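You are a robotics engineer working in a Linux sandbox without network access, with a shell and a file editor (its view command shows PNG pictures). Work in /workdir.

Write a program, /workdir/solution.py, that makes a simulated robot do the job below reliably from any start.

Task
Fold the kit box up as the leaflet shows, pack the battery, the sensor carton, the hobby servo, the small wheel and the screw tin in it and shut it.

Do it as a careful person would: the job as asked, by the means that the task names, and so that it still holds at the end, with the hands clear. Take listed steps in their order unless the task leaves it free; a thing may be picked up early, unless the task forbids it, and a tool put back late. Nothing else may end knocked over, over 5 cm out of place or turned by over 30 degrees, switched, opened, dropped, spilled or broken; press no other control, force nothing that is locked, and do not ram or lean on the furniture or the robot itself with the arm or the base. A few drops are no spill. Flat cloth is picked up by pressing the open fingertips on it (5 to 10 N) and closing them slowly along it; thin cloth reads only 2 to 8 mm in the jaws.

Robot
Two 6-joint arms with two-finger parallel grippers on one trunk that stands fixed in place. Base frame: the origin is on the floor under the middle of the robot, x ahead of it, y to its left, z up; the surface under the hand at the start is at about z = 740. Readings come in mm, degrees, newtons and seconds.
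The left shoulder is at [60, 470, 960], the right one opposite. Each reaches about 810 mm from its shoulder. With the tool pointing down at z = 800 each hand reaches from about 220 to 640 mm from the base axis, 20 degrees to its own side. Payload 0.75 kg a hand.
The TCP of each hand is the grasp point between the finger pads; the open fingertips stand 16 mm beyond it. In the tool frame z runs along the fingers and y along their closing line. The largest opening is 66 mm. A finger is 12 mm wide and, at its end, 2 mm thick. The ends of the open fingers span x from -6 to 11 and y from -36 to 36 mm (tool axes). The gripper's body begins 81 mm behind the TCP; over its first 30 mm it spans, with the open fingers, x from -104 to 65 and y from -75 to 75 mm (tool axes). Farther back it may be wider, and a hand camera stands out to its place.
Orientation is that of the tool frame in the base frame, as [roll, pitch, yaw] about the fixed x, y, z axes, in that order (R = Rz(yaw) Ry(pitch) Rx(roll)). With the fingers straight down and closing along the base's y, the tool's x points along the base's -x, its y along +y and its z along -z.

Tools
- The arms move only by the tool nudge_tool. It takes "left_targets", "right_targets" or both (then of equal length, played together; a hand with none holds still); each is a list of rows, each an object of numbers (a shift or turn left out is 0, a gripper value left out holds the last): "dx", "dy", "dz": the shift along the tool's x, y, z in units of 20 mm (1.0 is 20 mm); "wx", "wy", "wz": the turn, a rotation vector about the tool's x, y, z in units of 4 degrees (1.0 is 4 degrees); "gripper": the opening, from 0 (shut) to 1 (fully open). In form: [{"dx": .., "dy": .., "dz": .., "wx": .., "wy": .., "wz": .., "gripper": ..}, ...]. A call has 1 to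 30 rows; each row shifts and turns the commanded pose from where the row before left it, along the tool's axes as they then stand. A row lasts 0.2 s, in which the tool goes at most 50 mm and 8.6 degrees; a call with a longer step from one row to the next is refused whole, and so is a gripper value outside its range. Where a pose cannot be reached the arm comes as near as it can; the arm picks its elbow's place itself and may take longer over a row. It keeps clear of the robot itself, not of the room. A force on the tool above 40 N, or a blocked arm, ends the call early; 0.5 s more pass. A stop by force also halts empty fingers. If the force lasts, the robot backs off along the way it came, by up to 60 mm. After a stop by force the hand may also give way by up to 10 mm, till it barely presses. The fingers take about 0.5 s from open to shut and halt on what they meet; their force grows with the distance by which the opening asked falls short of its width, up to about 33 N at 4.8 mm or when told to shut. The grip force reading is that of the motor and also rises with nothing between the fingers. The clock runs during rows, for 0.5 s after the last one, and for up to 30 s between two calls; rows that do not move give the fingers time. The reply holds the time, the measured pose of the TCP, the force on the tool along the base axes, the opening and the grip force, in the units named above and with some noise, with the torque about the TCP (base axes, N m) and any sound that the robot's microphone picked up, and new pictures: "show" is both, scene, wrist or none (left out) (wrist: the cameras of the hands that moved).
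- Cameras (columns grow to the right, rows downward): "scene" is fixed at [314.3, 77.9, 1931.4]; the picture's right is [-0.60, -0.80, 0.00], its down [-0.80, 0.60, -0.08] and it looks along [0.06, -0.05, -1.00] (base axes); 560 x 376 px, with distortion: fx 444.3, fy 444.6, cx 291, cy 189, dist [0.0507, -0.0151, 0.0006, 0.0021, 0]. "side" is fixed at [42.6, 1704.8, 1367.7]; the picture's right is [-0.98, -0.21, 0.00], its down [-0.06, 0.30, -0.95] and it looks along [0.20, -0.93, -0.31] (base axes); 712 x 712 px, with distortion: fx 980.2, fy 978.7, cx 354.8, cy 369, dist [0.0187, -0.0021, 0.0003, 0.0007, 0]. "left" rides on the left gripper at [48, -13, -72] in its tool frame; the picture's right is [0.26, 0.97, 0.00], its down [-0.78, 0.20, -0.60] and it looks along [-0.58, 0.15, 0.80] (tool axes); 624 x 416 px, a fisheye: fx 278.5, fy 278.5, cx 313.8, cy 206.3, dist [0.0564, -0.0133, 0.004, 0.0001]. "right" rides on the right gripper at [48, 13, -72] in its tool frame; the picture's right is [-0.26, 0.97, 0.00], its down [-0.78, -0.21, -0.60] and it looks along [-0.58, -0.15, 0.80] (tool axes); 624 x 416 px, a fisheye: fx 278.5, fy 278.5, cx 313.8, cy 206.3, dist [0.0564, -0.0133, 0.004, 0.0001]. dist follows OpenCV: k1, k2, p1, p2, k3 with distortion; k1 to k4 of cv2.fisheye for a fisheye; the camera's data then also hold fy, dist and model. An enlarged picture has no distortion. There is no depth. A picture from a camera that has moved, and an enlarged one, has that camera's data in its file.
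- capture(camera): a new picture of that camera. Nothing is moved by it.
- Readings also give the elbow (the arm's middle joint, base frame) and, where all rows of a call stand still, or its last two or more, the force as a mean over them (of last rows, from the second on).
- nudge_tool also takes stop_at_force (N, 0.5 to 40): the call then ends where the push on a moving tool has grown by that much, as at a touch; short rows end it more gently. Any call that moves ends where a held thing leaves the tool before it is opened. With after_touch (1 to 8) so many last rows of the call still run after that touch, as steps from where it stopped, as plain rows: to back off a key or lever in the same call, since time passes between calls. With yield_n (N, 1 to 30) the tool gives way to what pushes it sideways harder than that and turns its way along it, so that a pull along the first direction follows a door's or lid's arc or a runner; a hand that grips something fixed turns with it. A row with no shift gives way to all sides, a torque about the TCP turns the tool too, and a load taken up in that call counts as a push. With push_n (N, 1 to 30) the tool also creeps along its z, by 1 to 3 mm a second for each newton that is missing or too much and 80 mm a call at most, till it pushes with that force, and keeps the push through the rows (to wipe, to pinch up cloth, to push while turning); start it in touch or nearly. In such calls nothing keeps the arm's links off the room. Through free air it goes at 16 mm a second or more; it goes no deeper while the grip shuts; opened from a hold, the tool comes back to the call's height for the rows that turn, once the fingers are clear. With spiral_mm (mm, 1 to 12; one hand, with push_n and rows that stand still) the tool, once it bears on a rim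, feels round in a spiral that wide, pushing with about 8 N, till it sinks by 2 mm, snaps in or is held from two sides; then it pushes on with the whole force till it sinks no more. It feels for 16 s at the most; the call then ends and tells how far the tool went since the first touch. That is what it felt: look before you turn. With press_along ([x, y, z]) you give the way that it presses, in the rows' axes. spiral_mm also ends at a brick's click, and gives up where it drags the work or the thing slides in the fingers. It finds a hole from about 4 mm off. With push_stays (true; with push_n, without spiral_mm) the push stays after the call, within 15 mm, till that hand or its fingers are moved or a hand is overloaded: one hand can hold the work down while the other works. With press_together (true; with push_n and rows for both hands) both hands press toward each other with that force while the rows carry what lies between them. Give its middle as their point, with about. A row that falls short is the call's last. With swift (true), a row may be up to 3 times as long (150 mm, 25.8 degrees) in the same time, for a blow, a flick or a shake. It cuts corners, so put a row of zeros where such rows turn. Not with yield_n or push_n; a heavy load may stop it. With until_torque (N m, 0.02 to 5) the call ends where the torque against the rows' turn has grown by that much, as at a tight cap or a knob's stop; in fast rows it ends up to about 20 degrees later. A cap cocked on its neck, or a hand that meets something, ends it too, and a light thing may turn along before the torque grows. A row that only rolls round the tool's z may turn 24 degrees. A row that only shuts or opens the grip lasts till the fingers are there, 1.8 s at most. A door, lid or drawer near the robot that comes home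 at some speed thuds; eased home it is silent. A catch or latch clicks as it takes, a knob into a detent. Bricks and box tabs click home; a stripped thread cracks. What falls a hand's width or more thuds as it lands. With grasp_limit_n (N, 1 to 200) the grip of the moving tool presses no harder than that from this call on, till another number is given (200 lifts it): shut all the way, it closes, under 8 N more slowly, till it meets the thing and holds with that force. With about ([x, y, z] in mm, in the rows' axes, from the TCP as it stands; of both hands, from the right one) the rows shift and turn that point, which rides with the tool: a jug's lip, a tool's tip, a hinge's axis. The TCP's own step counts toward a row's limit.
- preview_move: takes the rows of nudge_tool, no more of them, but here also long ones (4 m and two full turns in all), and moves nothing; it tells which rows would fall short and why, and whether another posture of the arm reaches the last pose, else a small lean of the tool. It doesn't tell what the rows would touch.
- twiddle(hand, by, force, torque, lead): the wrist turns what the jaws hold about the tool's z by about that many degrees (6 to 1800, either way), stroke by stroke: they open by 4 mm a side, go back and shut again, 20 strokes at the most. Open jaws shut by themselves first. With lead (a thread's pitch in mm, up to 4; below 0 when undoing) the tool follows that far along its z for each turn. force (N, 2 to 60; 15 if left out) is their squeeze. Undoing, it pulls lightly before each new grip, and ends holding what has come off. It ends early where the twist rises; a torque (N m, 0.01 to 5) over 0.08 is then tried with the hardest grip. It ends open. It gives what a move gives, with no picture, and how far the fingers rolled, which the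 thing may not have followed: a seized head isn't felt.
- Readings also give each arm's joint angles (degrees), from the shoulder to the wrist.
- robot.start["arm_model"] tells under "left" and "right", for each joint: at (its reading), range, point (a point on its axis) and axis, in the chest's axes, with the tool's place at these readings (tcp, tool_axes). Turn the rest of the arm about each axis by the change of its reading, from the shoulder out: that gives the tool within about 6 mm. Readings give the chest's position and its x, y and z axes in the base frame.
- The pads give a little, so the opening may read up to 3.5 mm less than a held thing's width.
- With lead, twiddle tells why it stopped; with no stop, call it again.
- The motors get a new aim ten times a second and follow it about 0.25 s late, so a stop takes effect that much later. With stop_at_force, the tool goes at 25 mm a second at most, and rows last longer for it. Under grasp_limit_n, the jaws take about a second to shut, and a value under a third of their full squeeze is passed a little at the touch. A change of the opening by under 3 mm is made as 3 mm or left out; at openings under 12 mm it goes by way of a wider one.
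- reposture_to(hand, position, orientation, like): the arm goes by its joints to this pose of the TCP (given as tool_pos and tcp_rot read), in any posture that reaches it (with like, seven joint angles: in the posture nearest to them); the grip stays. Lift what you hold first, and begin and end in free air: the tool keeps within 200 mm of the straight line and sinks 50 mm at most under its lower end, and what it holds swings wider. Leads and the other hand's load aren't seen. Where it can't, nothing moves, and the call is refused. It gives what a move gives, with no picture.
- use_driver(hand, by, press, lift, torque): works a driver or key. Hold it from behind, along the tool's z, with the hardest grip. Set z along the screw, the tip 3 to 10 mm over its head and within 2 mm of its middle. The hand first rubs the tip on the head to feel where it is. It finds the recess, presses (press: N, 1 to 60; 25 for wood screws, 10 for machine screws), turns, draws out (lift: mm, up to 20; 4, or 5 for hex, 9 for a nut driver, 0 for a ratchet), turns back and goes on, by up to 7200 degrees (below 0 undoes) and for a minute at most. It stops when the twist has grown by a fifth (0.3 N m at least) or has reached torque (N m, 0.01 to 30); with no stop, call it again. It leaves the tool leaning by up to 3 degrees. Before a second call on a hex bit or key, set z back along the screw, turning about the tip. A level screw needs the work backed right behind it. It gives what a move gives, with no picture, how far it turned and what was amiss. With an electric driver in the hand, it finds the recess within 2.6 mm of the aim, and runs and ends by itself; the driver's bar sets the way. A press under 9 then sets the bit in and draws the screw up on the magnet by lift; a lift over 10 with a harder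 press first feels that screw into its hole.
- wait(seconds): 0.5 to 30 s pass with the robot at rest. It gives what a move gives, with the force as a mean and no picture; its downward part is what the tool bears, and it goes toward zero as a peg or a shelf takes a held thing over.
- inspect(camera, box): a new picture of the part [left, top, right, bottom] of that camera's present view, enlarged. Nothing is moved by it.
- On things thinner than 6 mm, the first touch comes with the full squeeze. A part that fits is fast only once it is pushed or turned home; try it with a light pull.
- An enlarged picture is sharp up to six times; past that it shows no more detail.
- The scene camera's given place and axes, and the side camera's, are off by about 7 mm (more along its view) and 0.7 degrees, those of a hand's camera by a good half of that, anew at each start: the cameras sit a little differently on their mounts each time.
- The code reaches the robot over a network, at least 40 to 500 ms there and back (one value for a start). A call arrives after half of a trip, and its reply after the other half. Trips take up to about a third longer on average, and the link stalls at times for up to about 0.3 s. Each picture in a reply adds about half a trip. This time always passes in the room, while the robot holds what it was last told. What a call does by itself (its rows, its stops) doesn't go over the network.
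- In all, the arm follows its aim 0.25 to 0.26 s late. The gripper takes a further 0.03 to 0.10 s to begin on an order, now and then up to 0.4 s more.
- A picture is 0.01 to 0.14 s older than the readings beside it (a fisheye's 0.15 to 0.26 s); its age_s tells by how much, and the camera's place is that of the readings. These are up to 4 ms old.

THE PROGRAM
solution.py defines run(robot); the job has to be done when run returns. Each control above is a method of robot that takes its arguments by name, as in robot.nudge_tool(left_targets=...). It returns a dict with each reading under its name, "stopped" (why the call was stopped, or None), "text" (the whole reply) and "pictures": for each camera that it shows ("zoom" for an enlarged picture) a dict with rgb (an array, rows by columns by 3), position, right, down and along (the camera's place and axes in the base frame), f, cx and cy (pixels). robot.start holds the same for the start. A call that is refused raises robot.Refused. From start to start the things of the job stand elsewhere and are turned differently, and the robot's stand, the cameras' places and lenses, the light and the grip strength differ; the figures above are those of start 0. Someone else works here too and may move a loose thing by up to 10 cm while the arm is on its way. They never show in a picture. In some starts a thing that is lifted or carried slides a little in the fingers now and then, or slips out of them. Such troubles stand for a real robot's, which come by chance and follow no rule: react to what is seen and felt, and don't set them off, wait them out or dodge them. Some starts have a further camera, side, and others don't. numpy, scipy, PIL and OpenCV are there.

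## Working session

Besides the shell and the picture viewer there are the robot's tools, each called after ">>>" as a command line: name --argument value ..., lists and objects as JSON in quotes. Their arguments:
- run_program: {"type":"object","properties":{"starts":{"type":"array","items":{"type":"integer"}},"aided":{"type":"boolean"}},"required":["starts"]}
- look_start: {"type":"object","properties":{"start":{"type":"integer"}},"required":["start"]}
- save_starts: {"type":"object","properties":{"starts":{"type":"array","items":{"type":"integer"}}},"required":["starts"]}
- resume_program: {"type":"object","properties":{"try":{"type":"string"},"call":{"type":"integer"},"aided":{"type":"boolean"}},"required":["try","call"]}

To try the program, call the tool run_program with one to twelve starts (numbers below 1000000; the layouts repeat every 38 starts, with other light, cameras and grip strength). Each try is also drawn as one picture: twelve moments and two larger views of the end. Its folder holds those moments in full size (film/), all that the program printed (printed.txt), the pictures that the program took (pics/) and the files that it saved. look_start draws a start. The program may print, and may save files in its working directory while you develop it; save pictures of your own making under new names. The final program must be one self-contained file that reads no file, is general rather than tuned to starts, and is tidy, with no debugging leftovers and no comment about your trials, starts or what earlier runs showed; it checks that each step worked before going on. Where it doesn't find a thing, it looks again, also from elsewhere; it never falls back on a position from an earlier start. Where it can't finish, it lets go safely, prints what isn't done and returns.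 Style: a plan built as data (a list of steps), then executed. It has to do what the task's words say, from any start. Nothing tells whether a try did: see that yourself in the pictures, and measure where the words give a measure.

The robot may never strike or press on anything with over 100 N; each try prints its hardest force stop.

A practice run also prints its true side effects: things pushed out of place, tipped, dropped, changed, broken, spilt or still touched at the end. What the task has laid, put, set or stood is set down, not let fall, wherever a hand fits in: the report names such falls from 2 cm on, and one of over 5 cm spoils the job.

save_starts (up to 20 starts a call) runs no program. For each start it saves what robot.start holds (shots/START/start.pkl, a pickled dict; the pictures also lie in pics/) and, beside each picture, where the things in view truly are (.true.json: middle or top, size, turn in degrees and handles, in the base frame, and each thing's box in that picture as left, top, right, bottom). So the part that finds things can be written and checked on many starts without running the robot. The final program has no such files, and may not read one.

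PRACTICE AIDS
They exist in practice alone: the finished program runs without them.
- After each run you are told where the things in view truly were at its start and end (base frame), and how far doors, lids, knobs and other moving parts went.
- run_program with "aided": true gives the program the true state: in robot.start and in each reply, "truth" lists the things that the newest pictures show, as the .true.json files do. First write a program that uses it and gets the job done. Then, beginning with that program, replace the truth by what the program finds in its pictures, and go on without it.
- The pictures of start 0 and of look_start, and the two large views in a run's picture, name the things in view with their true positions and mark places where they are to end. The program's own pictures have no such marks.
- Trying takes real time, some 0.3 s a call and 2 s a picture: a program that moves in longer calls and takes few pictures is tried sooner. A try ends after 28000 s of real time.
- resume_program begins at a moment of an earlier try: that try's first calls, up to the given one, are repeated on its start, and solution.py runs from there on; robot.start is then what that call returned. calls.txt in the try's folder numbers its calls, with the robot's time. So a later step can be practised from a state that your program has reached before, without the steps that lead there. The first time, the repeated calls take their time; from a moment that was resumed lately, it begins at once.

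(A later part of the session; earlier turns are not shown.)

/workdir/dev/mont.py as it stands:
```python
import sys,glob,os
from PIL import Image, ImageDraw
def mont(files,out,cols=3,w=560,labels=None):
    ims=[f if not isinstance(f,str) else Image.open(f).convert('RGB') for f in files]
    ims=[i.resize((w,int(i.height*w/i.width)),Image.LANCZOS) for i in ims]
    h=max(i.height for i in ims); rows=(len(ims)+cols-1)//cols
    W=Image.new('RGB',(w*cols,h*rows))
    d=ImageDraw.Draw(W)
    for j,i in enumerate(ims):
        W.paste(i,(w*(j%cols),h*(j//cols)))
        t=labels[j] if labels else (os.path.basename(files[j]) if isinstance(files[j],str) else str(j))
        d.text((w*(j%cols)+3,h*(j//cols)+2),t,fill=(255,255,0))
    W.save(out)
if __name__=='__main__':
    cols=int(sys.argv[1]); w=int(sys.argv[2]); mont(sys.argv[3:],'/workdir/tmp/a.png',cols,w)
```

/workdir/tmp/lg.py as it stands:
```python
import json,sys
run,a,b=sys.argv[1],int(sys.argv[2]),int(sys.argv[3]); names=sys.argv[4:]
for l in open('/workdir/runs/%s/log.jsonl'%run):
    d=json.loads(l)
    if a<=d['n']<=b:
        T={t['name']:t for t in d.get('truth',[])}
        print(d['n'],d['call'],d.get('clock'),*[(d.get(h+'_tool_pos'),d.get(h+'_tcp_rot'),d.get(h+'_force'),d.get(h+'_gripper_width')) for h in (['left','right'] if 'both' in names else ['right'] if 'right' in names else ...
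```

```bash
cd /workdir && cat src/c_cam.py src/f_items.py
```

```text
# ---------------------------------------------------------------- pictures

class View:
    """One picture with its lens and its place; p and R may be replaced by better values."""

    def __init__(self, pic):
        self.p = np.array(pic['position'], float)
        self.R = nearest_rotation(np.column_stack([pic['right'], pic['down'], pic['along']]))
        self.f, self.c = vec(pic['f'], pic.get('fy', pic['f'])), vec(pic['cx'], pic['cy'])
        self.model, self.k = pic.get('model'), pic.get('dist')
        self.rgb = cv2.GaussianBlur(pic['rgb'].astype(np.float32), (0, 0), .7)
        self.size = vec(*pic['rgb'].shape[1::-1])
        red, blue = self.rgb[..., 0], self.rgb[..., 2]
        self.red, self.blueness = red.copy(), (blue - red) / (blue + red + 20)
        dark = (self.rgb.max(2) < .3 * np.percentile(red, 97)) & (blue < 1.25 * red + 4)
        dark = cv2.morphologyEx(dark.astype(np.float32), cv2.MORPH_OPEN, np.ones((9, 9)))
        self.hidden = cv2.dilate(dark, np.ones((11, 11)))
        self.void = np.zeros_like(self.hidden)
        self.arm = None
        self.table_hue, self.table_level = self.table_colour()

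    def table_colour(self):
        """Hue and brightness of the blue table, as logarithms."""
        xs, ys = np.meshgrid(np.arange(250, 700, 12.), np.arange(-560, 560, 12.))
        P = np.c_[xs.ravel(), ys.ravel(), np.full(xs.size, TABLE)]
        uv = self.project(P)
        log = np.log(self.sample(self.rgb, uv)[self.inside(uv) & (unit(P - self.p) @ self.R[:, 2] > .3)] + 6)
        if len(log) < 20:
            return vec(-.23, .27), 4.
        blue = log[:, 2] - log[:, 0]
        log = log[blue >= np.percentile(blue, 92) - .2]
        return np.median(log[:, ::2] - log[:, 1:2], 0), np.median(log[:, 1])

    def lens(self, Q):
        """Pixels of points given in the camera's axes."""
        k = self.k
        if self.model == 'fisheye':
            r = np.hypot(Q[..., 0], Q[..., 1]) + 1e-9
            t = np.arctan2(r, Q[..., 2])
            m = Q[..., :2] * (t * np.polyval([k[3], k[2], k[1], k[0], 1], t * t) / r)[..., None]
        else:
            m = Q[..., :2] / np.maximum(Q[..., 2:], 1e-6)
            if self.model:
                x, y = m[..., 0], m[..., 1]
                r2 = np.minimum(x * x + y * y, 2)
                g = np.polyval([k[4], k[1], k[0], 1], r2)
                m = np.stack([x * g + 2 * k[2] * x * y + k[3] * (r2 + 2 * x * x),
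                              y * g + 2 * k[3] * x * y + k[2] * (r2 + 2 * y * y)], -1)
        return m * self.f + self.c

    def project(self, P):
        return self.lens((P - self.p) @ self.R)

    def rays(self, uv):
        uv = np.array(uv, float).reshape(-1, 2)
        m = (uv - self.c) / self.f
        if self.model == 'fisheye':
            d, k = np.linalg.norm(m, axis=1) + 1e-9, self.k
            t = d
            for _ in range(8):
                t = d / np.polyval([k[3], k[2], k[1], k[0], 1], t * t)
            return np.c_[m * (np.sin(t) / d)[:, None], np.cos(t)] @ self.R.T
        Q = np.c_[m, np.ones(len(m))]
        for _ in range(6):
            Q[:, :2] += (uv - self.lens(Q)) / self.f
        return unit(Q) @ self.R.T

    def on_level(self, uv, z):
        d = self.rays(uv)
        return self.p + d * ((z - self.p[2]) / np.minimum(d[:, 2], -1e-3))[:, None]

    def inside(self, uv, rim=3):
        return np.all((uv > rim) & (uv < self.size - 1 - rim), axis=-1)

    def sample(self, image, uv):
        flat = uv.reshape(len(uv), -1, 2).astype(np.float32)
        out = cv2.remap(image, flat[..., 0], flat[..., 1], cv2.INTER_LINEAR, borderValue=0)
        return out.reshape(uv.shape[:-1] + image.shape[2:])

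    def ride_on(self, arm, edge=-np.inf):
        """Notes the arm's state and the camera's given place in the tool's axes; edge: the x of the table's edge."""
        tcp, R = arm.reading
        self.arm, self.q, self.width = arm, arm.q.copy(), arm.width
        self.seat = R.T @ (self.p - tcp) - TIP, R.T @ self.R
        self.place()
        self.note_edge(edge)
        self.hide_fingers()
        return self

    def note_edge(self, edge):
        """Beyond the table's edge, what is dark lies behind the card and hides nothing."""
        columns, rows = (np.arange(3.5, n, 8) for n in self.size)
        beyond = self.on_level(lattice(columns, rows), TABLE)[:, 0] < edge
        self.void = cv2.resize(np.float32(beyond).reshape(len(columns), -1).T, self.hidden.shape[::-1])
        self.hidden *= self.void < .1

    def hide_fingers(self):
        p, R = self.in_tool(self.arm.mount)
        for side in (1, -1):
            rings = [[(x, side * (self.width / 2 + y), -h) for x in (-7 - .35 * h, 7 + .3 * h) for y in (-1, 4 + .42 * h)]
                     for h in (-2, 15, 30, 42, 52, 60, 68)]
            pixels = self.lens((np.array(rings) - p) @ R).astype(np.int32)
            for pair in zip(pixels, pixels[1:]):
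                cv2.fillConvexPoly(self.hidden, cv2.convexHull(np.vstack(pair)), 1)

    def in_tool(self, mount):
        D = rot(mount[3:])
        return D @ self.seat[0] + mount[:3], D @ self.seat[1]

    def place(self):
        (p, R), (cp, cR) = self.arm.fk(self.q), self.in_tool(self.arm.mount)
        self.p, self.R = p + R @ cp, R @ cR

    def across(self, P, along, outward):
        """Pixels of edge points and the picture's direction across the edge, pointing outward."""
        u = self.project(P)
        t = self.project(P + along * .5) - u
        n = unit(np.c_[t[:, 1], -t[:, 0]])
        return u, n * np.sign(((self.project(P + outward * .5) - u) * n).sum(1))[:, None]


def card_edges(view, u, n, reach):
    """Looks across each edge point for the step from white card to blue table."""
    s = np.arange(-reach - 4, reach + 4.1, .5)
    uv = u[:, None] + s[None, :, None] * n[:, None]
    red, blue = view.sample(view.red, uv), view.sample(view.blueness, uv)
    i, k = np.arange(8, len(s) - 8), np.arange(len(u))
    before, step, after = (red[:, i - 2 + d] - red[:, i + 2 + d] for d in (-1, 0, 1))
    good = ((np.maximum(blue[:, i + 5], blue[:, i + 8]) > blue[:, i - 6] + .1) & (red[:, i - 6] > 50)
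            & (step > .12 * red[:, i - 6]) & (step >= before) & (step >= after))
    score = np.where(good, np.log(np.maximum(step, 1)) - np.abs(s[i]) / reach, -9)
    j = score.argmax(1)
    a, b, c = before[k, j], step[k, j], after[k, j]
    off = s[i[j]] + .25 * (c - a) / np.maximum(2 * b - a - c, 1e-3)
    return (score[k, j] > -9) & view.inside(u), u + off[:, None] * n


def finger_lines(width):
    """Points, directions and inner points of the fingers' silhouette near their tips (from TIP)."""
    P, T, inner = [], [], []
    for s in (1, -1):
        near, far, back = (vec(x, s * (width / 2 + e), 16.88) for x, e in ((8.2, .12), (-1.54, .12), (8.2, 2.55)))
        for a, b, parts in ((near, far, np.linspace(.2, .8, 5)),
                            (far, far + 40 * vec(-.35, s * .09, -1), np.linspace(.08, 1, 10)),
                            (back, back + 30 * vec(.21, s * .42, -1), np.linspace(.1, 1, 10))):
            for t in parts:
                P.append(a + t * (b - a))
                T.append(unit(b - a))
                inner.append(vec(0, s * (width / 2 + 3), 0))
    return np.array(P) - TIP, np.array(T), np.array(inner) - TIP


def fit_mount(views):
    """How a hand's camera sits on its mount, from the outline of the open fingers."""
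    def pixels(view, mount, P):
        p, R = view.in_tool(mount)
        return view.lens((P - p) @ R)

    mount = np.zeros(6)
    for reach in (25, 25, 15, 8, 4, 3):
        found = []
        for view in views:
            P, T, inner = finger_lines(view.width)
            u = pixels(view, mount, P)
            t = pixels(view, mount, P + T) - u
            n = unit(np.c_[t[:, 1], -t[:, 0]])
            n *= np.sign(((u - pixels(view, mount, inner)) * n).sum(1))[:, None]
            s = np.arange(-reach - 3, reach + 3.1, .5)
            light = view.sample(view.rgb, u[:, None] + s[None, :, None] * n[:, None]).max(2)
            i, k, root = np.arange(6, len(s) - 6), np.arange(len(u)), np.sqrt(light)
            step = np.where(light[:, i - 5] < 90, root[:, i + 2] - root[:, i - 2], 0)
            j = step.argmax(1)
            slope = np.stack([light[k, i[j] + d + 1] - light[k, i[j] + d - 1] for d in range(-4, 5)], 1).clip(0)
            off = s[i[j]] + .5 * (slope @ np.arange(-4, 5)) / (slope.sum(1) + 1e-6)
            good = step[k, j] > 1.5
            found.append((view, P[good], (u + off[:, None] * n)[good], n[good]))

        def misses(m):
            edge = [((pixels(v, m, P) - u) * n).sum(1) / max(.4, reach / 6) for v, P, u, n in found]
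            return np.r_[np.concatenate(edge) / np.sqrt(len(views)), m[:3] / 6, m[3:] / .4]

        mount = least_squares(misses, mount, loss='soft_l1', f_scale=.5).x
    return mount



# ---------------------------------------------------------------- the things to pack

TOP = ((-150, -700), (900, 750))               # corners of the region in which things are looked for
THICK = 20.0                                   # how high the things stand
GRIP_HEIGHT = 4.5                              # of the fingertips over the table as they take a thing
# log(red / green) and log(blue / green), less those of the table
HUES = {'table': (0, 0), 'grey': (.23, -.27), 'green': (-.5, -.68), 'red': (1.05, -.5), 'yellow': (.36, -1.05),
        'blue': (-.08, .33)}


class Plan:
    """A picture laid flat on a level, as maps of how much each cell has of each colour."""

    def __init__(self, view, low, high, cell, height):
        self.low, self.cell = vec(*low), cell
        xs, ys = (np.arange(a, b, cell) for a, b in zip(low, high))
        self.grid = np.stack(np.broadcast_arrays(xs[:, None], ys[None], TABLE + height), -1)
        uv = view.project(self.grid)
        seen = view.inside(uv) & (unit(self.grid - view.p) @ view.R[:, 2] > .3)
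        log = np.log(view.sample(view.rgb, uv) + 6)
        hue = log[..., ::2] - log[..., 1:2] - view.table_hue
        near = np.exp(-np.linalg.norm(hue[..., None, :] - np.array(list(HUES.values())), axis=-1) / .06)
        self.maps = dict(zip(HUES, np.moveaxis(near / near.sum(-1, keepdims=True) * seen[..., None], -1, 0)))
        table, size = self.maps['table'], (int(160 / cell),) * 2
        level = (cv2.blur(log[..., 1] * table, size) + .01 * view.table_level) / (cv2.blur(table, size) + .01)
        bright = np.clip((log[..., 1] - level + .5) / .4, 0, 1)
        self.maps['white'], self.maps['black'] = self.maps['grey'] * bright, self.maps['grey'] * (1 - bright)
        self.maps['table'] = table * np.clip((log[..., 1] - level + 1.5) / .4, 0, 1)

    def of(self, colours):
        return sum(self.maps[c] for c in colours.split()).astype(np.float32)


class Item:
    """A thing to pack. The fingers close along its y; marks: colours and half sizes of what shows from above."""

    def __init__(self, name, size, width, marks, slot, period=180, grasp=0., sure=.5):
        self.name, self.width, self.marks, self.slot = name, width, marks, slot
        self.period, self.grasp, self.sure = period, grasp, sure
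        self.corners = (lattice((-.5, .5), (-.5, .5), (0,)) * (*size, 0) if period
                        else np.array([rot(Z * a) @ X * size[0] / 2 for a in range(0, 360, 30)]))
        self.radius = np.linalg.norm(self.corners, axis=1).max()
        self.opening = min(OPENING, width + 22)
        self.at, self.score = None, 0.

    def grip_point(self):
        return vec(*self.at[:2], TABLE + GRIP_HEIGHT) + rot(Z * self.at[2]) @ X * self.grasp

    def top_point(self):
        return vec(*self.grip_point()[:2], TABLE + THICK)

    def top(self):
        return self.corners @ rot(Z * self.at[2]).T + (*self.at[:2], TABLE + THICK)

    def stencils(self, yaw, cell):
        """For each mark, the weight of each cell around the thing's middle."""
        s = np.arange(-int((self.radius + 8) / cell), int((self.radius + 8) / cell) + 1) * cell
        x, y = np.moveaxis(np.stack(np.meshgrid(s, s, indexing='ij'), -1) @ rot(Z * yaw)[:2, :2], -1, 0)
        taken = np.zeros(x.shape)
        for colours, shapes in self.marks:
            depth = np.max([r[0] - np.hypot(x, y) if len(r) == 1 else np.minimum(r[1] - np.abs(x - r[0]), r[2] - np.abs(y))
                            for r in shapes], 0)
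            part = np.clip(depth / cell + .5, 0, 1) * (1 - taken)
            taken += part
            yield colours, (part / part.sum()).astype(np.float32)

    def match(self, plan, yaws):
        """The best place and turn of the thing in a plan, and how well it fits there (0 to 1)."""
        best = (-1,)
        for yaw in yaws if self.period else [0.]:
            fits = [cv2.filter2D(plan.of(colours), -1, stencil, borderType=cv2.BORDER_CONSTANT)
                    for colours, stencil in self.stencils(yaw, plan.cell)]
            score = np.prod(np.maximum(fits, 1e-4), 0) ** (1 / len(fits))
            i = np.unravel_index(score.argmax(), score.shape)
            best = max(best, (score[i], *plan.grid[i][:2], yaw))
        return vec(*best[1:]), best[0]

    def find(self, view, low, high):
        """Looks for the thing between two corners, first coarsely."""
        at, _ = self.match(Plan(view, low, high, 3., 16), np.arange(0, self.period, 20.))
        plan = Plan(view, at[:2] - 60, at[:2] + 60, 1., 16)
        at, _ = self.match(plan, np.arange(0, self.period, 8.))
        return self.match(plan, at[2] + np.arange(-6, 7, 1.5))


def make_items():
    """Slots: away from the robot, toward its left, and whether the fingers close across the box."""
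    ground = 'table white'
    return [Item('battery', (70, 37), 36, [('green white', [(0, 28, 12)]), ('green', [(0, 33.5, 17.5)]),
                                           (ground, [(0, 39, 23)])], (-30, 0, False)),
            Item('sensor carton', (60, 44), 44, [('red white', [(0, 26, 16)]), ('red', [(0, 30.5, 22.5)]),
                                                 (ground, [(0, 36, 28)])], (36, 46, True)),
            Item('hobby servo', (44, 50), 40, [('blue white', [(-8, 11, 16)]), ('blue', [(-4, 18.5, 20.5), (6, 2, 27)]),
                                               (ground, [(-4, 24, 27)])], (-37, 52, True), 360, -8),
            Item('small wheel', (54, 54), 54, [('yellow', [(18.5,)]), ('black', [(27,)]), (ground, [(33,)])],
                 (33, -44, True), 0),
            Item('screw tin', (48, 48), 47, [('grey', [(15,)]), ('white', [(23.5,)]), ('table', [(30,)])],
                 (-36, -52, True), 0, sure=.8)]


def find_stand(view):
    """The corners of the leaflet's stand, a white board that leans back at 60 degrees; none if it does not show."""
    def board(up, across, yaw):
        return np.c_[up * cosd(60), across, up * sind(60)] @ rot(Z * yaw).T

    def contrast(places, yaw, inset):
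        rim = [np.r_[lattice((d,), np.linspace(-200, 200, 14)), lattice(np.linspace(20, 200, 7), (d - 210, 210 - d))]
               for d in (inset, -inset)]
        inner, outer = (view.project(places[:, None] + board(*points.T, yaw)) for points in rim)
        step = np.log((view.sample(view.red, inner) + 9) / (view.sample(view.red, outer) + 9))
        return (np.clip(step, -.1, .4) / .4 * view.inside(inner) * view.inside(outer)).mean(1)

    foot, yaw = vec(660, 50, TABLE), 0
    for cell, nx, ny, turns in ((14, 14, 25, np.arange(-28, 29, 4)), (3, 6, 6, np.arange(-5, 5.1, 1))):
        places = foot + cell * lattice(range(-nx, nx + 1), range(-ny, ny + 1), (0,))
        scores = np.array([contrast(places, yaw + turn, cell + 1) for turn in turns])
        i, j = np.unravel_index(scores.argmax(), scores.shape)
        foot, yaw = places[j], yaw + turns[i]
    corners = np.r_[board(*lattice((0, 306), (-210, 210)).T, yaw), lattice((195,), (-210, 210), (3,)) @ rot(Z * yaw).T]
    return foot + corners if scores.max() > .3 else None


def find_bin(yellow):
    """The upper corners of the parts bin, from the cells of TOP that show its yellow; none if it does not show."""
    _, labels, stats, _ = cv2.connectedComponentsWithStats(np.uint8(yellow))
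    if len(stats) < 2 or stats[1:, 4].max() < 25:
        return None
    cells = np.argwhere(labels == 1 + stats[1:, 4].argmax()) * 10. + TOP[0]
    return np.vstack([np.c_[cells, np.zeros(len(cells))] + d for d in lattice((-5, 100), (-5, 5), (TABLE + 128,))])
```

```bash
cd /workdir && ls dev && cat dev/build.sh && cat dev/harness.py 2>/dev/null | head -150; cat dev/o.sh; ls runs | tail -20
```

```text
build.sh
e1.py
e10.py
e11.py
e12.py
e13.py
e14.py
e15.py
e16.py
e17.py
e18.py
e19.py
e2.py
e20.py
e21.py
e22.py
e23.py
e24.py
e25.py
e26.py
e27.py
e28.py
e29.py
e3.py
e30.py
e31.py
e32.py
e33.py
e34.py
e35.py
e36.py
e37.py
e4.py
e5.py
e6.py
e7.py
e8.py
e9.py
ed.py
fake.py
fakeall.sh
fold1.py
fold2.py
fold3.py
fold4.py
fold5.py
harness.py
job0.py
lib0.py
mont.py
o.sh
off.py
regress.py
rshow.py
show.sh
sum.py
util.py
vis0.py
x1.py
x2.py
x3.py
x4.py
#!/bin/bash
# usage: build.sh [RESUME ck path or -] [LAST step] [extra files]   (dev build);  build.sh final
cd /workdir
if [ "$1" = final ]; then cat src/[a-h]_*.py > solution.py
else r=${1:--}; { cat src/[a-h]_*.py dev/harness.py "${@:3}"; [ "$r" = - ] && echo "RESUME = None" || echo "RESUME = '$r'"; echo "LAST = ${2:-99}"; } > solution.py; fi
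python3 -m py_compile solution.py

# ================================================================ dev harness (not in the final program)
import json, pickle, time, os, traceback
from PIL import Image
np.set_printoptions(precision=1, suppress=True, linewidth=200)
_out = open('out.txt', 'w')
def say(*a): print(*a, file=_out, flush=True)
NAMES = {'front': 'front wall', 'top': 'wall top', 'inner': 'inner wall', 'back': 'back wall', 'lid': 'lid', 'flap': 'lid flap'}
for _s, _w in ((1, 'right'), (-1, 'left')):
    NAMES.update({('side', _s): _w + ' side', ('front ear', _s): _w + ' front ear', ('back ear', _s): _w + ' back ear', ('wing', _s): _w + ' lid wing'})
def short(name): return name if isinstance(name, str) else ('R' if name[1] > 0 else 'L') + ''.join(w[0] for w in name[0].split())
class Spy:
    def __init__(s, robot, n=0):
        s._r = robot; s.start = robot.start; s.Refused = robot.Refused; s.n = n; s.truth = {}; s.fresh = set(); s.log = open('log.jsonl', 'w'); s.note(robot.start); s.last = robot.start; s.tag = ''; s.peak = 0
    def note(s, r):
        if r.get('truth'):
            s.fresh = {t['name'] for t in r['truth']}
            s.truth.update({t['name']: t for t in r['truth']})
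    def __getattr__(s, name):
        def f(**k):
            s.n += 1
            try: r = getattr(s._r, name)(**k)
            except s.Refused as e:
                say(s.n, 'REFUSED', name, e); raise
            s.note(r)
            if 'clock' in r: s.last = r
            d = {a: b for a, b in r.items() if a not in ('pictures', 'text')}
            d['n'] = s.n; d['call'] = name; d['tag'] = s.tag; d['pics'] = list(r.get('pictures') or [])
            if not d['pics']: d.pop('truth', None)
            s.log.write(json.dumps(d, default=str) + '\n'); s.log.flush()
            odd = {a: b for a, b in d.items() if not a.startswith(('left_', 'right_', 'chest', 'clock', 'truth', 'n', 'call', 'tag', 'pics', 'stop')) and 'joints allow' not in a and b and name not in ('inspect', 'capture')}
            if odd: say(s.n, '!!', str(odd)[:200])
            return r
        return f
    def true(s, c):
        n = 'kit box ' + NAMES[c]; return '%.0f' % s.truth[n]['now'] if n in s.fresh else '?'
    def folds(s): return ' '.join('%s=%s' % (short(c), s.true(c)) for c in NAMES if s.true(c) not in ('?', '0', '-0'))
def pack(o):
    t = type(o).__name__
    if t == 'Arm': return ('@arm', o.name)
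    if t == 'Hands': return ('@hands', {a.name: dict(a.__dict__) for a in o.arms}, o.clicks)
    if t == 'Item': return ('@item', o.name, o.at, o.score)
    if t in ('Box', 'View'): return ('@' + t, {k: pack(v) for k, v in o.__dict__.items() if k not in ('rgb', 'red', 'blueness', 'hidden', 'void')})
    if isinstance(o, dict): return {pack(k): pack(v) for k, v in o.items()}
    if isinstance(o, (list, tuple)): return type(o)(pack(v) for v in o)
    return o
def save(job, i):
    spy = job.hands.robot
    pickle.dump((spy.n, i, spy.truth, {k: pack(v) for k, v in job.__dict__.items()}), open('ck_%d.pkl' % spy.n, 'wb'))
def load(robot, path):
    n, i, truth, d = pickle.load(open('/workdir/runs/' + path, 'rb'))
    spy = Spy(robot, n); spy.truth = {**truth, **spy.truth}
    hands = Hands.__new__(Hands); hands.robot = spy; hands.reply = robot.start; hands.clicks = d['hands'][2]
    for name, a in d['hands'][1].items():
        arm = Arm.__new__(Arm); arm.__dict__.update(a); setattr(hands, name, arm)
    hands.arms = hands.left, hands.right
    def un(o):
        if isinstance(o, tuple) and o and isinstance(o[0], str) and o[0].startswith('@'):
            if o[0] == '@arm': return getattr(hands, o[1])
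            if o[0] == '@hands': return hands
            if o[0] == '@item':
                x, = [it for it in make_items() if it.name == o[1]]; x.at, x.score = o[2:]; return x
            c = globals()[o[0][1:]]; x = c.__new__(c); x.__dict__.update({k: un(v) for k, v in o[1].items()}); return x
        if isinstance(o, dict): return {un(k): un(v) for k, v in o.items()}
        if isinstance(o, (list, tuple)): return type(o)(un(v) for v in o)
        return o
    job = Dev.__new__(Dev); job.__dict__.update({k: un(v) for k, v in d.items()})
    return job, i
def overlay(view, box, name):
    im = cv2.resize((255 * (view.rgb / 255) ** .7).astype('u1'), None, fx=1.5, fy=1.5, interpolation=cv2.INTER_LINEAR)
    rims = visible_rims(view, box)
    if rims:
        good, e = colour_edges(view, *rims[2:5], 2.5)
        for a, b, g in zip(rims[2], e, good): cv2.circle(im, tuple(int(c) for c in np.round((a * 1.5 + .25) * 4)), 6, (0, 255, 0) if g and np.linalg.norm(a - b) < 2 else (255, 0, 0), -1, cv2.LINE_AA, 2)
    Image.fromarray(im).save(name, quality=85)
_track = track; _locate = locate; _shares = []
def track(*a, **k):
    _shares.append(0); return _track(*a, **k)
def locate(b, view, *a):
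    eye = view.p, view.R; r = _locate(b, view, *a); _shares[-1] = r[1]; view.p, view.R = eye; return r
_seen = [None]
class Dev(Job):
    def view(s, arm, way=None, height=110):
        v = _seen[0] = super().view(arm, way, height); spy = s.hands.robot
        pickle.dump((pack(s.box), [(pack(v), cv2.imencode('.png', v.rgb.astype('u1'))[1])], None, spy.truth, spy.fresh), open('v%03d.pkl' % spy.n, 'wb'))
        return v
    def look(s, arm, way=None, creases=(), folds=None, height=110):
        spy = s.hands.robot; _shares.clear(); score = -99; _seen[0] = None
        try:
            score = super().look(arm, way, creases, folds, height); return score
        finally:
            if _seen[0]:
                t = spy.truth.get('kit box'); b = s.box
                say(spy.n, ' look', arm.name[0], b.at, 'err', np.r_[b.at[:2] - t['centre'][:2], wrap(b.at[2] - t['yaw'])] if t else '', 'share %.2f/%d' % (_shares[-1], len(_shares)), 's%.0f' % score if folds else '', ' '.join('%s=%.0f(%s)' % (short(c), b.fold[c], spy.true(c)) for c in creases), '|', spy.folds() if len(creases) else '')
                overlay(_seen[0], b, 'o%03d.jpg' % spy.n)
    def tell(s, tag):
        b = s.box
        say(s.hands.robot.n, '  ', tag, ' | '.join('%s %s F%s w%.0f' % (a.name[0], b.local(a.tip()).round().astype(int), (a.force @ b.R).round().astype(int), a.width) for a in s.hands.arms))
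    def move(s, arm, ways, height=None, **k):
        try: super().move(arm, ways, height, **k)
        finally:
            if arm.push.any() or k.get('grasp_limit_n'): s.tell('miss %s' % ((arm.tip() - arm.goal[0]) @ s.box.R))
            if PEEK and height is None: s.peek('m', *PEEK)
    def items_now(s, items):
        T = s.hands.robot.truth
        for it in items:
            say(s.hands.robot.n, ' item', it.name, it.at, '%.2f' % it.score, 'true', T[it.name]['centre'] if it.name in T else None, T[it.name]['yaw'] if it.name in T else None)
    def search(s, items, scene): super().search(items, scene); s.items_now(items)
    def spot(s, item): arm = super().spot(item); s.items_now([item]); return arm
    def overview(s):
        v = super().overview(); Image.fromarray(v.rgb.astype('u1')).save('s%03d.jpg' % s.hands.robot.n); return v
    def find_again(s):
        super().find_again(); say(s.hands.robot.n, '  found again', s.box.at)
    def rake(s, item, arm):
        a = item.at.copy(); super().rake(item, arm); say(s.hands.robot.n, '  RAKE', item.name, a, item.at)
    def stays(s, item, arm, way):
        r = super().stays(item, arm, way); s.items_now([item]); return r
    def let_go(s):
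        s.peek('trouble'); super().let_go()
    def peek(s, tag, at=(0, 30, 25), half=220):
        spy = s.hands.robot
        if not spy.truth: return
        cam = 'side' if 'side' in FIXED else 'scene'
        v = FIXED[cam]; P = s.box.point(at); u = v.project(P); k = half * v.f[0] / np.linalg.norm(P - v.p); W, H = v.size
        box = [int(max(0, u[0] - k)), int(max(0, u[1] - k * H / W)), int(min(W, u[0] + k)), int(min(H, u[1] + k * H / W))]
        if box[2] - box[0] < 20 or box[3] - box[1] < 20: return
        im = spy.inspect(camera=cam, box=box)['pictures']['zoom']['rgb']
        Image.fromarray((255 * (im / 255.) ** .7).astype('u1')).save('p%03d_%s.jpg' % (spy.n, tag), quality=90)
        say(spy.n, '  peek', tag, spy.folds())
FIXED = {}
PEEK = None
def run(robot):
    global RESUME
    def off(path):
        d = pickle.load(open('/workdir/runs/' + path, 'rb'))[3]['hands'][1]
        return sum(np.linalg.norm(d[a]['reading'][0] - robot.start[a + '_tool_pos']) for a in d)
    if RESUME and robot.start['clock'] > 1:
        RESUME = min(RESUME.split(','), key=off)
        job, first = load(robot, RESUME); FIXED.update(pickle.load(open('/workdir/runs/' + RESUME.split('/')[0] + '/fixed.pkl', 'rb')))
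        for c, d in FIXED.items(): FIXED[c] = View.__new__(View); FIXED[c].__dict__.update(d[1])
    else:
        job, first = Dev(Spy(robot)), 0; FIXED.update({c: View(p) for c, p in robot.start['pictures'].items() if c in ('scene', 'side')})
    pickle.dump(pack(FIXED), open('fixed.pkl', 'wb'))
    spy = job.hands.robot
    try:
        for i, (label, step, *args) in list(enumerate(PLAN))[first:LAST]:
            save(job, i); spy.tag = label; say(spy.n, '== %d %s t=%.0f' % (i, label, spy.last['clock']))
            def logged(job, *args):
                try: getattr(job, step.__name__)(*args)
                except Failed as e:
#!/bin/bash
# o.sh RUN [from step] [to step]: the log without the static angles
awk -v a="${2:-0}" -v b="${3:-99}" '/^[0-9]+ == /{on=($3>=a && $3<=b)} on' /workdir/runs/$1/out.txt | sed -E 's/ (top|inner)=[-0-9]+ (inner)=[-0-9]+ / /; s/ [LR]fe=(89|90|91)( |$)/ /g; s/ front=(89|90)( |$)/ /; s/ [LR]s=(89|90|91)( |$)/ /g; s/  +/ /g; s/\[ /[/g' | cut -c1-230
070_start18
070_start29
070_start33
071_start1
071_start15
071_start16
071_start18
071_start25
071_start27
071_start29
071_start3
071_start36
072_start1
072_start15
073_start1
073_start15
073_start16
073_start25
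073_start27
073_start3
```

```bash
cd /workdir && dev/o.sh 073_start27 20 20 | head -70; ls runs/073_start27 | grep -v '^v' | tail -50 | tr '\n' ' '; ls runs/073_start27/film
```

```text
213 == 20 shut the lid t=762
214 look r [405.2 19.3 178.6] err [-2.8 -3.7 -0.4] share 0.80/2 s102 back=1(?) | flap=67 Rw=98 Lw=102
216 miss [2.1 -3.6 2.2] l [2 -90 60] F[3 -5 27] w0 | r [2 339 148] F[-2 -1 -1] w66
217 miss [4.1 -1.2 -3.7] l [2 -89 60] F[3 -3 29] w0 | r [4 331 20] F[-1 -1 0] w2
221 look r [407.4 17.7 179. ] err [-1.6 -4.3 -1. ] share 0.77/2 s62 back=6(?) | flap=67 Rw=98 
224 miss [0.9 0.9 -3.6] l [3 -92 60] F[-1 -1 25] w0 | r [1 79 65] F[1 5 2] w66
226 miss [1.7 0.9 -2.5] l [0 -152 95] F[-3 2 0] w0 | r [2 72 56] F[1 3 3] w66
227 TROUBLE stopped in row 28 (left hand): the force on the tool passed its limit at 40 N (the readings are from after the stop); the commanded pose is now the measured one ['shut', 'move', 'move', 'move', 'play']
227 at l [-4 -74 93] F[0 0 0] w0 | r [-4 79 54] F[1 1 1] w66
228 peek trouble back=87 lid=81 flap=69 Rbe=89 Lbe=90
233 found again [407.4 17.7 179. ]
235 look l [414.2 8.8 178.5] err [-0.8 -3.2 -0.5] share 0.56/18 s75 back=83(?) lid=93(?) | flap=67 Rw=98 
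237 miss [2.7 -1.4 1.8] l [3 -87 60] F[2 -1 25] w0 | r [258 248 289] F[0 -1 -1] w66
238 TROUBLE stopped in row 22 (right hand): the force on the tool passed its limit at 43 N (the readings are from after the stop); the commanded pose is now the measured one ['shut', 'move', 'move', 'move', 'play']
238 at l [-17 -111 60] F[2 -3 7] w0 | r [-38 52 145] F[-5 -2 1] w66
239 peek trouble lid=59 flap=67 Rbe=98 Rw=102 
243 found again [484.9 5.7 200.5]
244 look l [468.9 42.6 200.3] err [0.9 -1.4 -0.7] share 0.44/18 s44 back=95(?) lid=81(?) | flap=67 Ls=91 Lw=102
246 miss [0.1 -1.3 1.7] l [0 -87 59] F[2 -5 29] w0 | r [395 147 289] F[0 -1 0] w66
248 miss [7. -11.7 -2.9] l [15 -101 31] F[0 -1 1] w0 | r [7 67 66] F[4 2 1] w66
250 miss [3.9 -9.5 -3. ] l [1 -151 93] F[-1 0 -2] w0 | r [4 62 55] F[6 3 2] w66
251 miss [16.4 15.8 8. ] l [16 -70 66] F[-1 0 1] w0 | r [4 62 55] F[5 2 0] w66
253 miss [1.3 -3.6 -3.4] l [1 -62 52] F[0 1 1] w0 | r [12 44 38] F[5 3 3] w66
256 look l [468.9 42.6 200.3] err [-53.1 -41.4 -40.7] share 0.19/18 s-99 back=90(?) lid=89(64) | lid=64 flap=67 Rbe=94 Rw=98 
256 TROUBLE the box is not where it was ['shut', 'gauge_lid', 'look', 'look']
256 at l [2 -199 200] F[0 0 1] w66 | r [1 252 150] F[-3 0 1] w66
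257 peek trouble lid=64 flap=67 Rbe=94 Rw=98 
260 found again [561.9 61.2 240.3]
261 look l [548.2 63.9 239.7] err [26.2 -20.1 -1.3] share 0.44/18 s42 back=85(?) lid=90(?) | flap=67 Ls=91 Lw=102
263 miss [-3.1 -9. -13.2] l [-3 -95 45] F[0 2 16] w0 | r [457 -194 289] F[0 0 -1] w66
263 TROUBLE the left hand did not land on the box ['shut', 'hold_wall', 'hold']
263 at l [-3 -95 45] F[0 2 16] w0 | r [457 -194 289] F[0 0 -1] w66
264 peek trouble Rbe=94 Lbe=88
265 GAVE UP shut the lid
o100.jpg o104.jpg o105.jpg o109.jpg o110.jpg o115.jpg o120.jpg o121.jpg o125.jpg o126.jpg o127.jpg o131.jpg o136.jpg o141.jpg o142.jpg o146.jpg o147.jpg o152.jpg o156.jpg o157.jpg o161.jpg o163.jpg o164.jpg o170.jpg o173.jpg o183.jpg o186.jpg o192.jpg o195.jpg o202.jpg o205.jpg o211.jpg o214.jpg o221.jpg o235.jpg o244.jpg o256.jpg o261.jpg out.txt p228_trouble.jpg p239_trouble.jpg p257_trouble.jpg p264_trouble.jpg pics printed.txt s003.jpg s233.jpg s243.jpg s260.jpg solution.py 00_0s.png
01_37s.png
02_76s.png
03_122s.png
04_183s.png
05_258s.png
06_380s.png
07_532s.png
08_735s.png
09_847s.png
10_941s.png
11_1031s.png
```

```bash
cd /workdir && for s in 15 3 16; do echo == $s; dev/o.sh 073_start$s 20 20; done; dev/o.sh 073_start27 11 13 | grep look
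```

```text
== 15
235 == 20 shut the lid t=805
236 look r [401.9 22.2 178.2] err [-4.1 -0.8 0.2] share 0.83/2 s64 back=0(?) | flap=67 Rw=96 Lw=99
238 miss [2.4 -0.8 0.7] l [2 -87 58] F[-1 -1 23] w0 | r [2 340 148] F[-1 -1 -2] w66
239 miss [2.8 -1.3 -0.5] l [2 -87 58] F[-1 0 27] w0 | r [3 331 23] F[0 -1 2] w2
243 look r [403.6 23. 178.3] err [-2.4 0. 0.3] share 0.75/2 s61 back=5(?) | lid=-3 flap=67 Ls=91 
246 miss [1.4 1.8 -1.8] l [4 -86 58] F[-2 0 24] w0 | r [1 80 67] F[2 5 2] w66
248 miss [2.4 1.2 -0.8] l [0 -151 93] F[-3 2 -1] w0 | r [2 72 57] F[2 5 2] w66
249 miss [1.6 7.4 5. ] l [2 -79 63] F[-2 -8 2] w0 | r [0 74 57] F[3 7 5] w66
251 miss [3.1 -0.6 -2.7] l [3 -59 52] F[0 0 2] w0 | r [7 68 42] F[0 2 2] w66
254 look l [400.2 25. 178.4] err [-2.8 2. 0.4] share 0.64/18 s129 back=90(88) lid=86(?) | back=88 flap=86 Rbe=90 Lbe=90
255 peek trouble back=88 flap=86 Rbe=90 Lbe=90
255 DONE t=901
== 3
203 == 20 shut the lid t=730
204 look r [403.5 24. 179.4] err [-1.5 -1. 0.4] share 0.82/2 s110 back=1(?) | flap=66 Rw=95 Lw=103
206 miss [3.3 1.6 1.3] l [3 -84 59] F[0 0 25] w0 | r [1 341 154] F[-2 -1 -1] w66
207 miss [2.2 -0.4 1.6] l [3 -84 59] F[0 -1 29] w0 | r [2 332 25] F[-1 -1 1] w2
211 look r [404.6 23.6 179.6] err [-0.4 -1.4 0.6] share 0.78/2 s47 back=5(?) | lid=-3 flap=66 Ls=91 
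214 miss [0.9 1.4 -0.9] l [4 -85 59] F[-2 1 27] w0 | r [1 80 68] F[1 5 1] w66
216 miss [1.5 1. -0.5] l [2 -149 94] F[-4 2 -2] w0 | r [1 72 58] F[2 3 3] w66
217 miss [3.5 8.7 4. ] l [4 -77 62] F[-2 -6 2] w0 | r [-1 73 58] F[3 6 4] w66
219 miss [3.2 -0.8 -3.1] l [3 -59 52] F[-1 1 2] w0 | r [4 68 44] F[0 2 1] w66
222 look l [401.6 22.9 180.3] err [-1.4 -2.1 0.3] share 0.56/18 s113 back=85(88) lid=92(?) | back=88 flap=86 Rbe=90 Lbe=90
223 peek trouble back=88 flap=86 Rbe=90 Lbe=90
223 DONE t=829
== 16
209 == 20 shut the lid t=686
210 look l [407. -22.8 0.6] err [-3. -1.8 -0.4] share 0.82/2 s106 back=1(?) | flap=64 Ls=90 Lbe=90
212 miss [-1.2 1.4 1. ] l [-1 339 151] F[2 -2 0] w66 | r [-1 -85 59] F[1 0 25] w0
213 miss [-2.1 0.4 0.7] l [-2 333 24] F[0 -1 1] w2 | r [-1 -85 59] F[1 0 26] w0
217 look l [407.6 -22.1 0.1] err [-2.4 -1.1 -0.9] share 0.83/2 s54 back=5(?) | lid=-3 flap=64 Ls=90 
220 miss [-3.1 0.7 -0.5] l [-3 79 68] F[-2 4 3] w66 | r [-1 -85 59] F[0 -3 26] w0
222 miss [-3.2 0.4 -0.5] l [-3 72 58] F[-3 3 2] w66 | r [0 -149 94] F[2 1 -2] w0
223 miss [-2. 8.6 4.8] l [1 75 57] F[-2 7 4] w66 | r [-2 -77 63] F[2 -8 2] w0
225 miss [-3.6 0.8 -3.4] l [-7 68 42] F[0 2 1] w66 | r [-4 -57 52] F[0 0 2] w0
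228 look r [401.4 -22.4 -1.6] err [-2.6 -1.4 -0.6] share 0.60/18 s116 back=86(88) lid=88(?) | back=88 flap=86 Rbe=90 Lbe=90
229 peek trouble back=88 flap=86 Rbe=90 Lbe=90
229 DONE t=781
105 look r [394.3 58. 183.1] err [-2.7 -3. -0.9] share 0.74/1 | 
109 look r [404.6 135.8 180.9] err [1.6 -0.2 -1.1] share 0.75/1 | 
110 look r [401.1 133.7 181. ] err [-1.9 -2.3 -1. ] share 0.86/2 s38 Rw=-0(0) | Rbe=94 
115 look r [400.4 135.1 181. ] err [-0.6 -1.9 -1. ] share 0.78/2 s38 Rw=16(14) | flap=1 Rbe=94 Rw=14 Lbe=88
120 look r [394.4 133.8 183.5] err [-3.6 -2.2 0.5] share 0.73/18 s6 Rw=92(92) | flap=1 Rbe=94 Rw=92 Lbe=88
121 look r [397.4 133.1 182.7] err [-0.6 -2.9 -0.3] share 0.75/2 s38 Rw=93(92) | flap=1 Rbe=94 Rw=92 Lbe=88
125 look r [397.3 132.8 183.3] err [-0.7 -3.2 0.3] share 0.69/2 s0 Rw=94(99) | flap=1 Rbe=94 Rw=99 Lbe=88
126 look r [396.6 133.1 182.7] err [-1.4 -2.9 -0.3] share 0.76/2 s29 Rw=100(99) | flap=1 Rbe=94 Rw=99 Lbe=88
127 look r [399.5 132.5 182.9] err [1.5 -3.5 -0.1] share 0.74/2 s38 Lw=3(0) | flap=1 Rbe=94 Rw=99 Lbe=88
131 look r [400.1 130.9 181.8] err [1.1 -5.1 -1.2] share 0.74/2 s38 Lw=18(17) | flap=1 Rbe=94 Rw=99 Lbe=88 Lw=17
136 look r [421.1 119.8 173. ] err [0.1 -5.2 0. ] share 0.68/18 s34 Lw=46(47) | flap=1 Rbe=94 Rw=99 Lbe=88 Lw=47
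141 look r [426.9 114.2 170.7] err [-0.1 -6.8 -0.3] share 0.73/18 s27 Lw=103(102) | flap=1 Rbe=94 Rw=98 Lbe=88 Lw=102
142 look r [427.1 119.8 170.4] err [0.1 -1.2 -0.6] share 0.74/1 | 
146 look r [408.9 141.7 178.4] err [0.9 -0.3 -0.6] share 0.72/9 | 
147 look r [405. 138.8 178.9] err [-3. -3.2 -0.1] share 0.75/2 s25 flap=0(1) | flap=1 Rbe=94 
152 look r [404.5 138. 178.4] err [-3.5 -4. -0.6] share 0.73/2 s32 flap=22(16) | flap=16 Rbe=94 Rw=98 Lbe=88 Lw=102
156 look r [409.1 138.8 178.4] err [1.1 -3.2 -0.6] share 0.71/2 s26 flap=66(67) | flap=67 Rbe=94 Rw=98 Lbe=88 Lw=102
```

```bash
cd /workdir && python3 dev/mont.py 2 900 runs/073_start27/p228_trouble.jpg runs/073_start27/o235.jpg runs/073_start27/p239_trouble.jpg runs/073_start27/o221.jpg; python3 tmp/lg.py 073_start27 222 229 both; python3 tmp/lg.py 073_start3 212 220 both
```

```text
222 nudge_tool 810.8 ([408.5, 125.8, 813.0], [176.7, -36.3, -86.5], [2.1, 0.3, 24.2], 0.0) ([398.3, -318.7, 758.0], [153.2, 2.0, -176.9], [1.4, -0.1, -2.0], 0.0)  
223 nudge_tool 817.6 ([408.3, 126.6, 813.1], [176.4, -36.2, -86.3], [3.4, -1.7, 25.0], 0.0) ([401.7, -95.2, 863.9], [152.0, 4.1, -178.4], [0.2, -1.1, 1.6], 66.0)  
224 nudge_tool 821.9 ([408.2, 126.6, 813.1], [176.4, -36.2, -86.2], [1.2, 0.5, 25.0], 0.0) ([402.1, -61.7, 814.2], [152.2, 4.1, -178.2], [-1.3, -4.7, 2.4], 65.6)  
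225 nudge_tool 827.1 ([413.5, 182.0, 850.1], [-152.1, -2.4, -178.6], [3.4, -1.5, -1.1], 0.0) ([401.4, -59.2, 814.3], [152.0, 4.2, -178.1], [-0.9, -1.9, 2.3], 65.8)  
226 nudge_tool 828.5 ([413.3, 181.9, 850.2], [-152.1, -2.3, -178.6], [3.0, -2.1, -0.5], 0.0) ([401.1, -54.3, 804.5], [151.9, 3.8, -178.4], [-0.6, -3.4, 3.2], 66.0)  
227 nudge_tool 835.3 ([417.7, 105.7, 847.8], [-149.2, -0.4, -179.0], [0.2, 0.1, -0.2], 0.0) ([406.7, -61.1, 802.9], [152.4, 3.4, -178.9], [-0.9, -1.1, 1.3], 66.0) stopped in row 28 (left hand): the force on the tool passed its limit at 40 N (the readings are from after the stop); the commanded pose is now the measured one 
228 inspect None (None, None, None, None) (None, None, None, None)  
229 nudge_tool 838.4 ([418.6, 105.5, 902.4], [-149.6, -0.7, -178.7], [0.0, -0.4, -1.9], 0.0) ([406.8, -60.9, 803.1], [152.4, 3.4, -178.9], [-1.5, -1.7, 1.2], 66.0)  
212 nudge_tool 778.4 ([392.3, 119.9, 802.9], [-178.3, -32.9, -94.0], [0.1, 1.5, 32.0], 0.0) ([402.7, -319.3, 762.4], [150.3, -0.7, 179.0], [-1.5, -1.9, -0.1], 0.0)  
213 nudge_tool 785.1 ([392.1, 120.0, 803.0], [-178.0, -33.0, -94.2], [1.5, 0.2, 27.1], 0.0) ([405.7, -101.6, 884.8], [150.3, -0.5, 178.6], [-1.6, -3.2, 1.8], 65.8)  
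214 nudge_tool 789.5 ([392.1, 120.2, 803.0], [-178.4, -32.9, -93.5], [1.9, -1.0, 27.2], 0.0) ([405.7, -64.2, 821.2], [150.4, -0.5, 178.8], [-0.9, -5.1, 1.2], 65.6)  
215 nudge_tool 794.9 ([402.4, 179.9, 842.2], [-156.1, 1.8, 177.1], [3.5, -1.7, -1.5], 0.0) ([405.2, -62.2, 821.4], [150.3, -0.5, 178.9], [-0.7, -2.6, 0.6], 65.6)  
216 nudge_tool 796.5 ([402.3, 180.0, 842.3], [-156.1, 1.8, 177.0], [3.5, -2.1, -1.5], 0.0) ([405.1, -56.5, 810.9], [150.2, -0.6, 178.4], [-2.3, -3.4, 2.6], 65.8)  
217 nudge_tool 802.8 ([399.1, 107.2, 811.4], [-155.0, 2.8, 176.3], [2.3, 6.0, 1.8], 0.0) ([407.1, -57.4, 810.8], [150.2, -0.7, 178.0], [-3.1, -6.4, 3.6], 65.9)  
218 nudge_tool 805.6 ([397.4, 122.1, 813.0], [-155.0, 3.1, 176.1], [3.5, -2.0, -2.0], 0.0) ([407.4, -56.5, 800.5], [150.3, -0.6, 178.0], [-0.7, -6.0, 6.7], 65.9)  
219 nudge_tool 809.5 ([402.8, 84.3, 804.6], [-167.4, 3.0, 176.8], [0.9, -0.6, 2.6], 0.0) ([402.2, -52.2, 797.5], [150.4, -0.9, 178.5], [-0.2, -1.8, 1.5], 65.9)  
220 wait 818.3 ([402.0, 85.1, 802.8], [-167.5, 2.8, 176.8], [0.4, -0.2, 2.8], 0.0) ([401.7, -51.7, 796.6], [150.5, -0.9, 178.6], [0.4, -2.0, 1.0], 65.9)  
```

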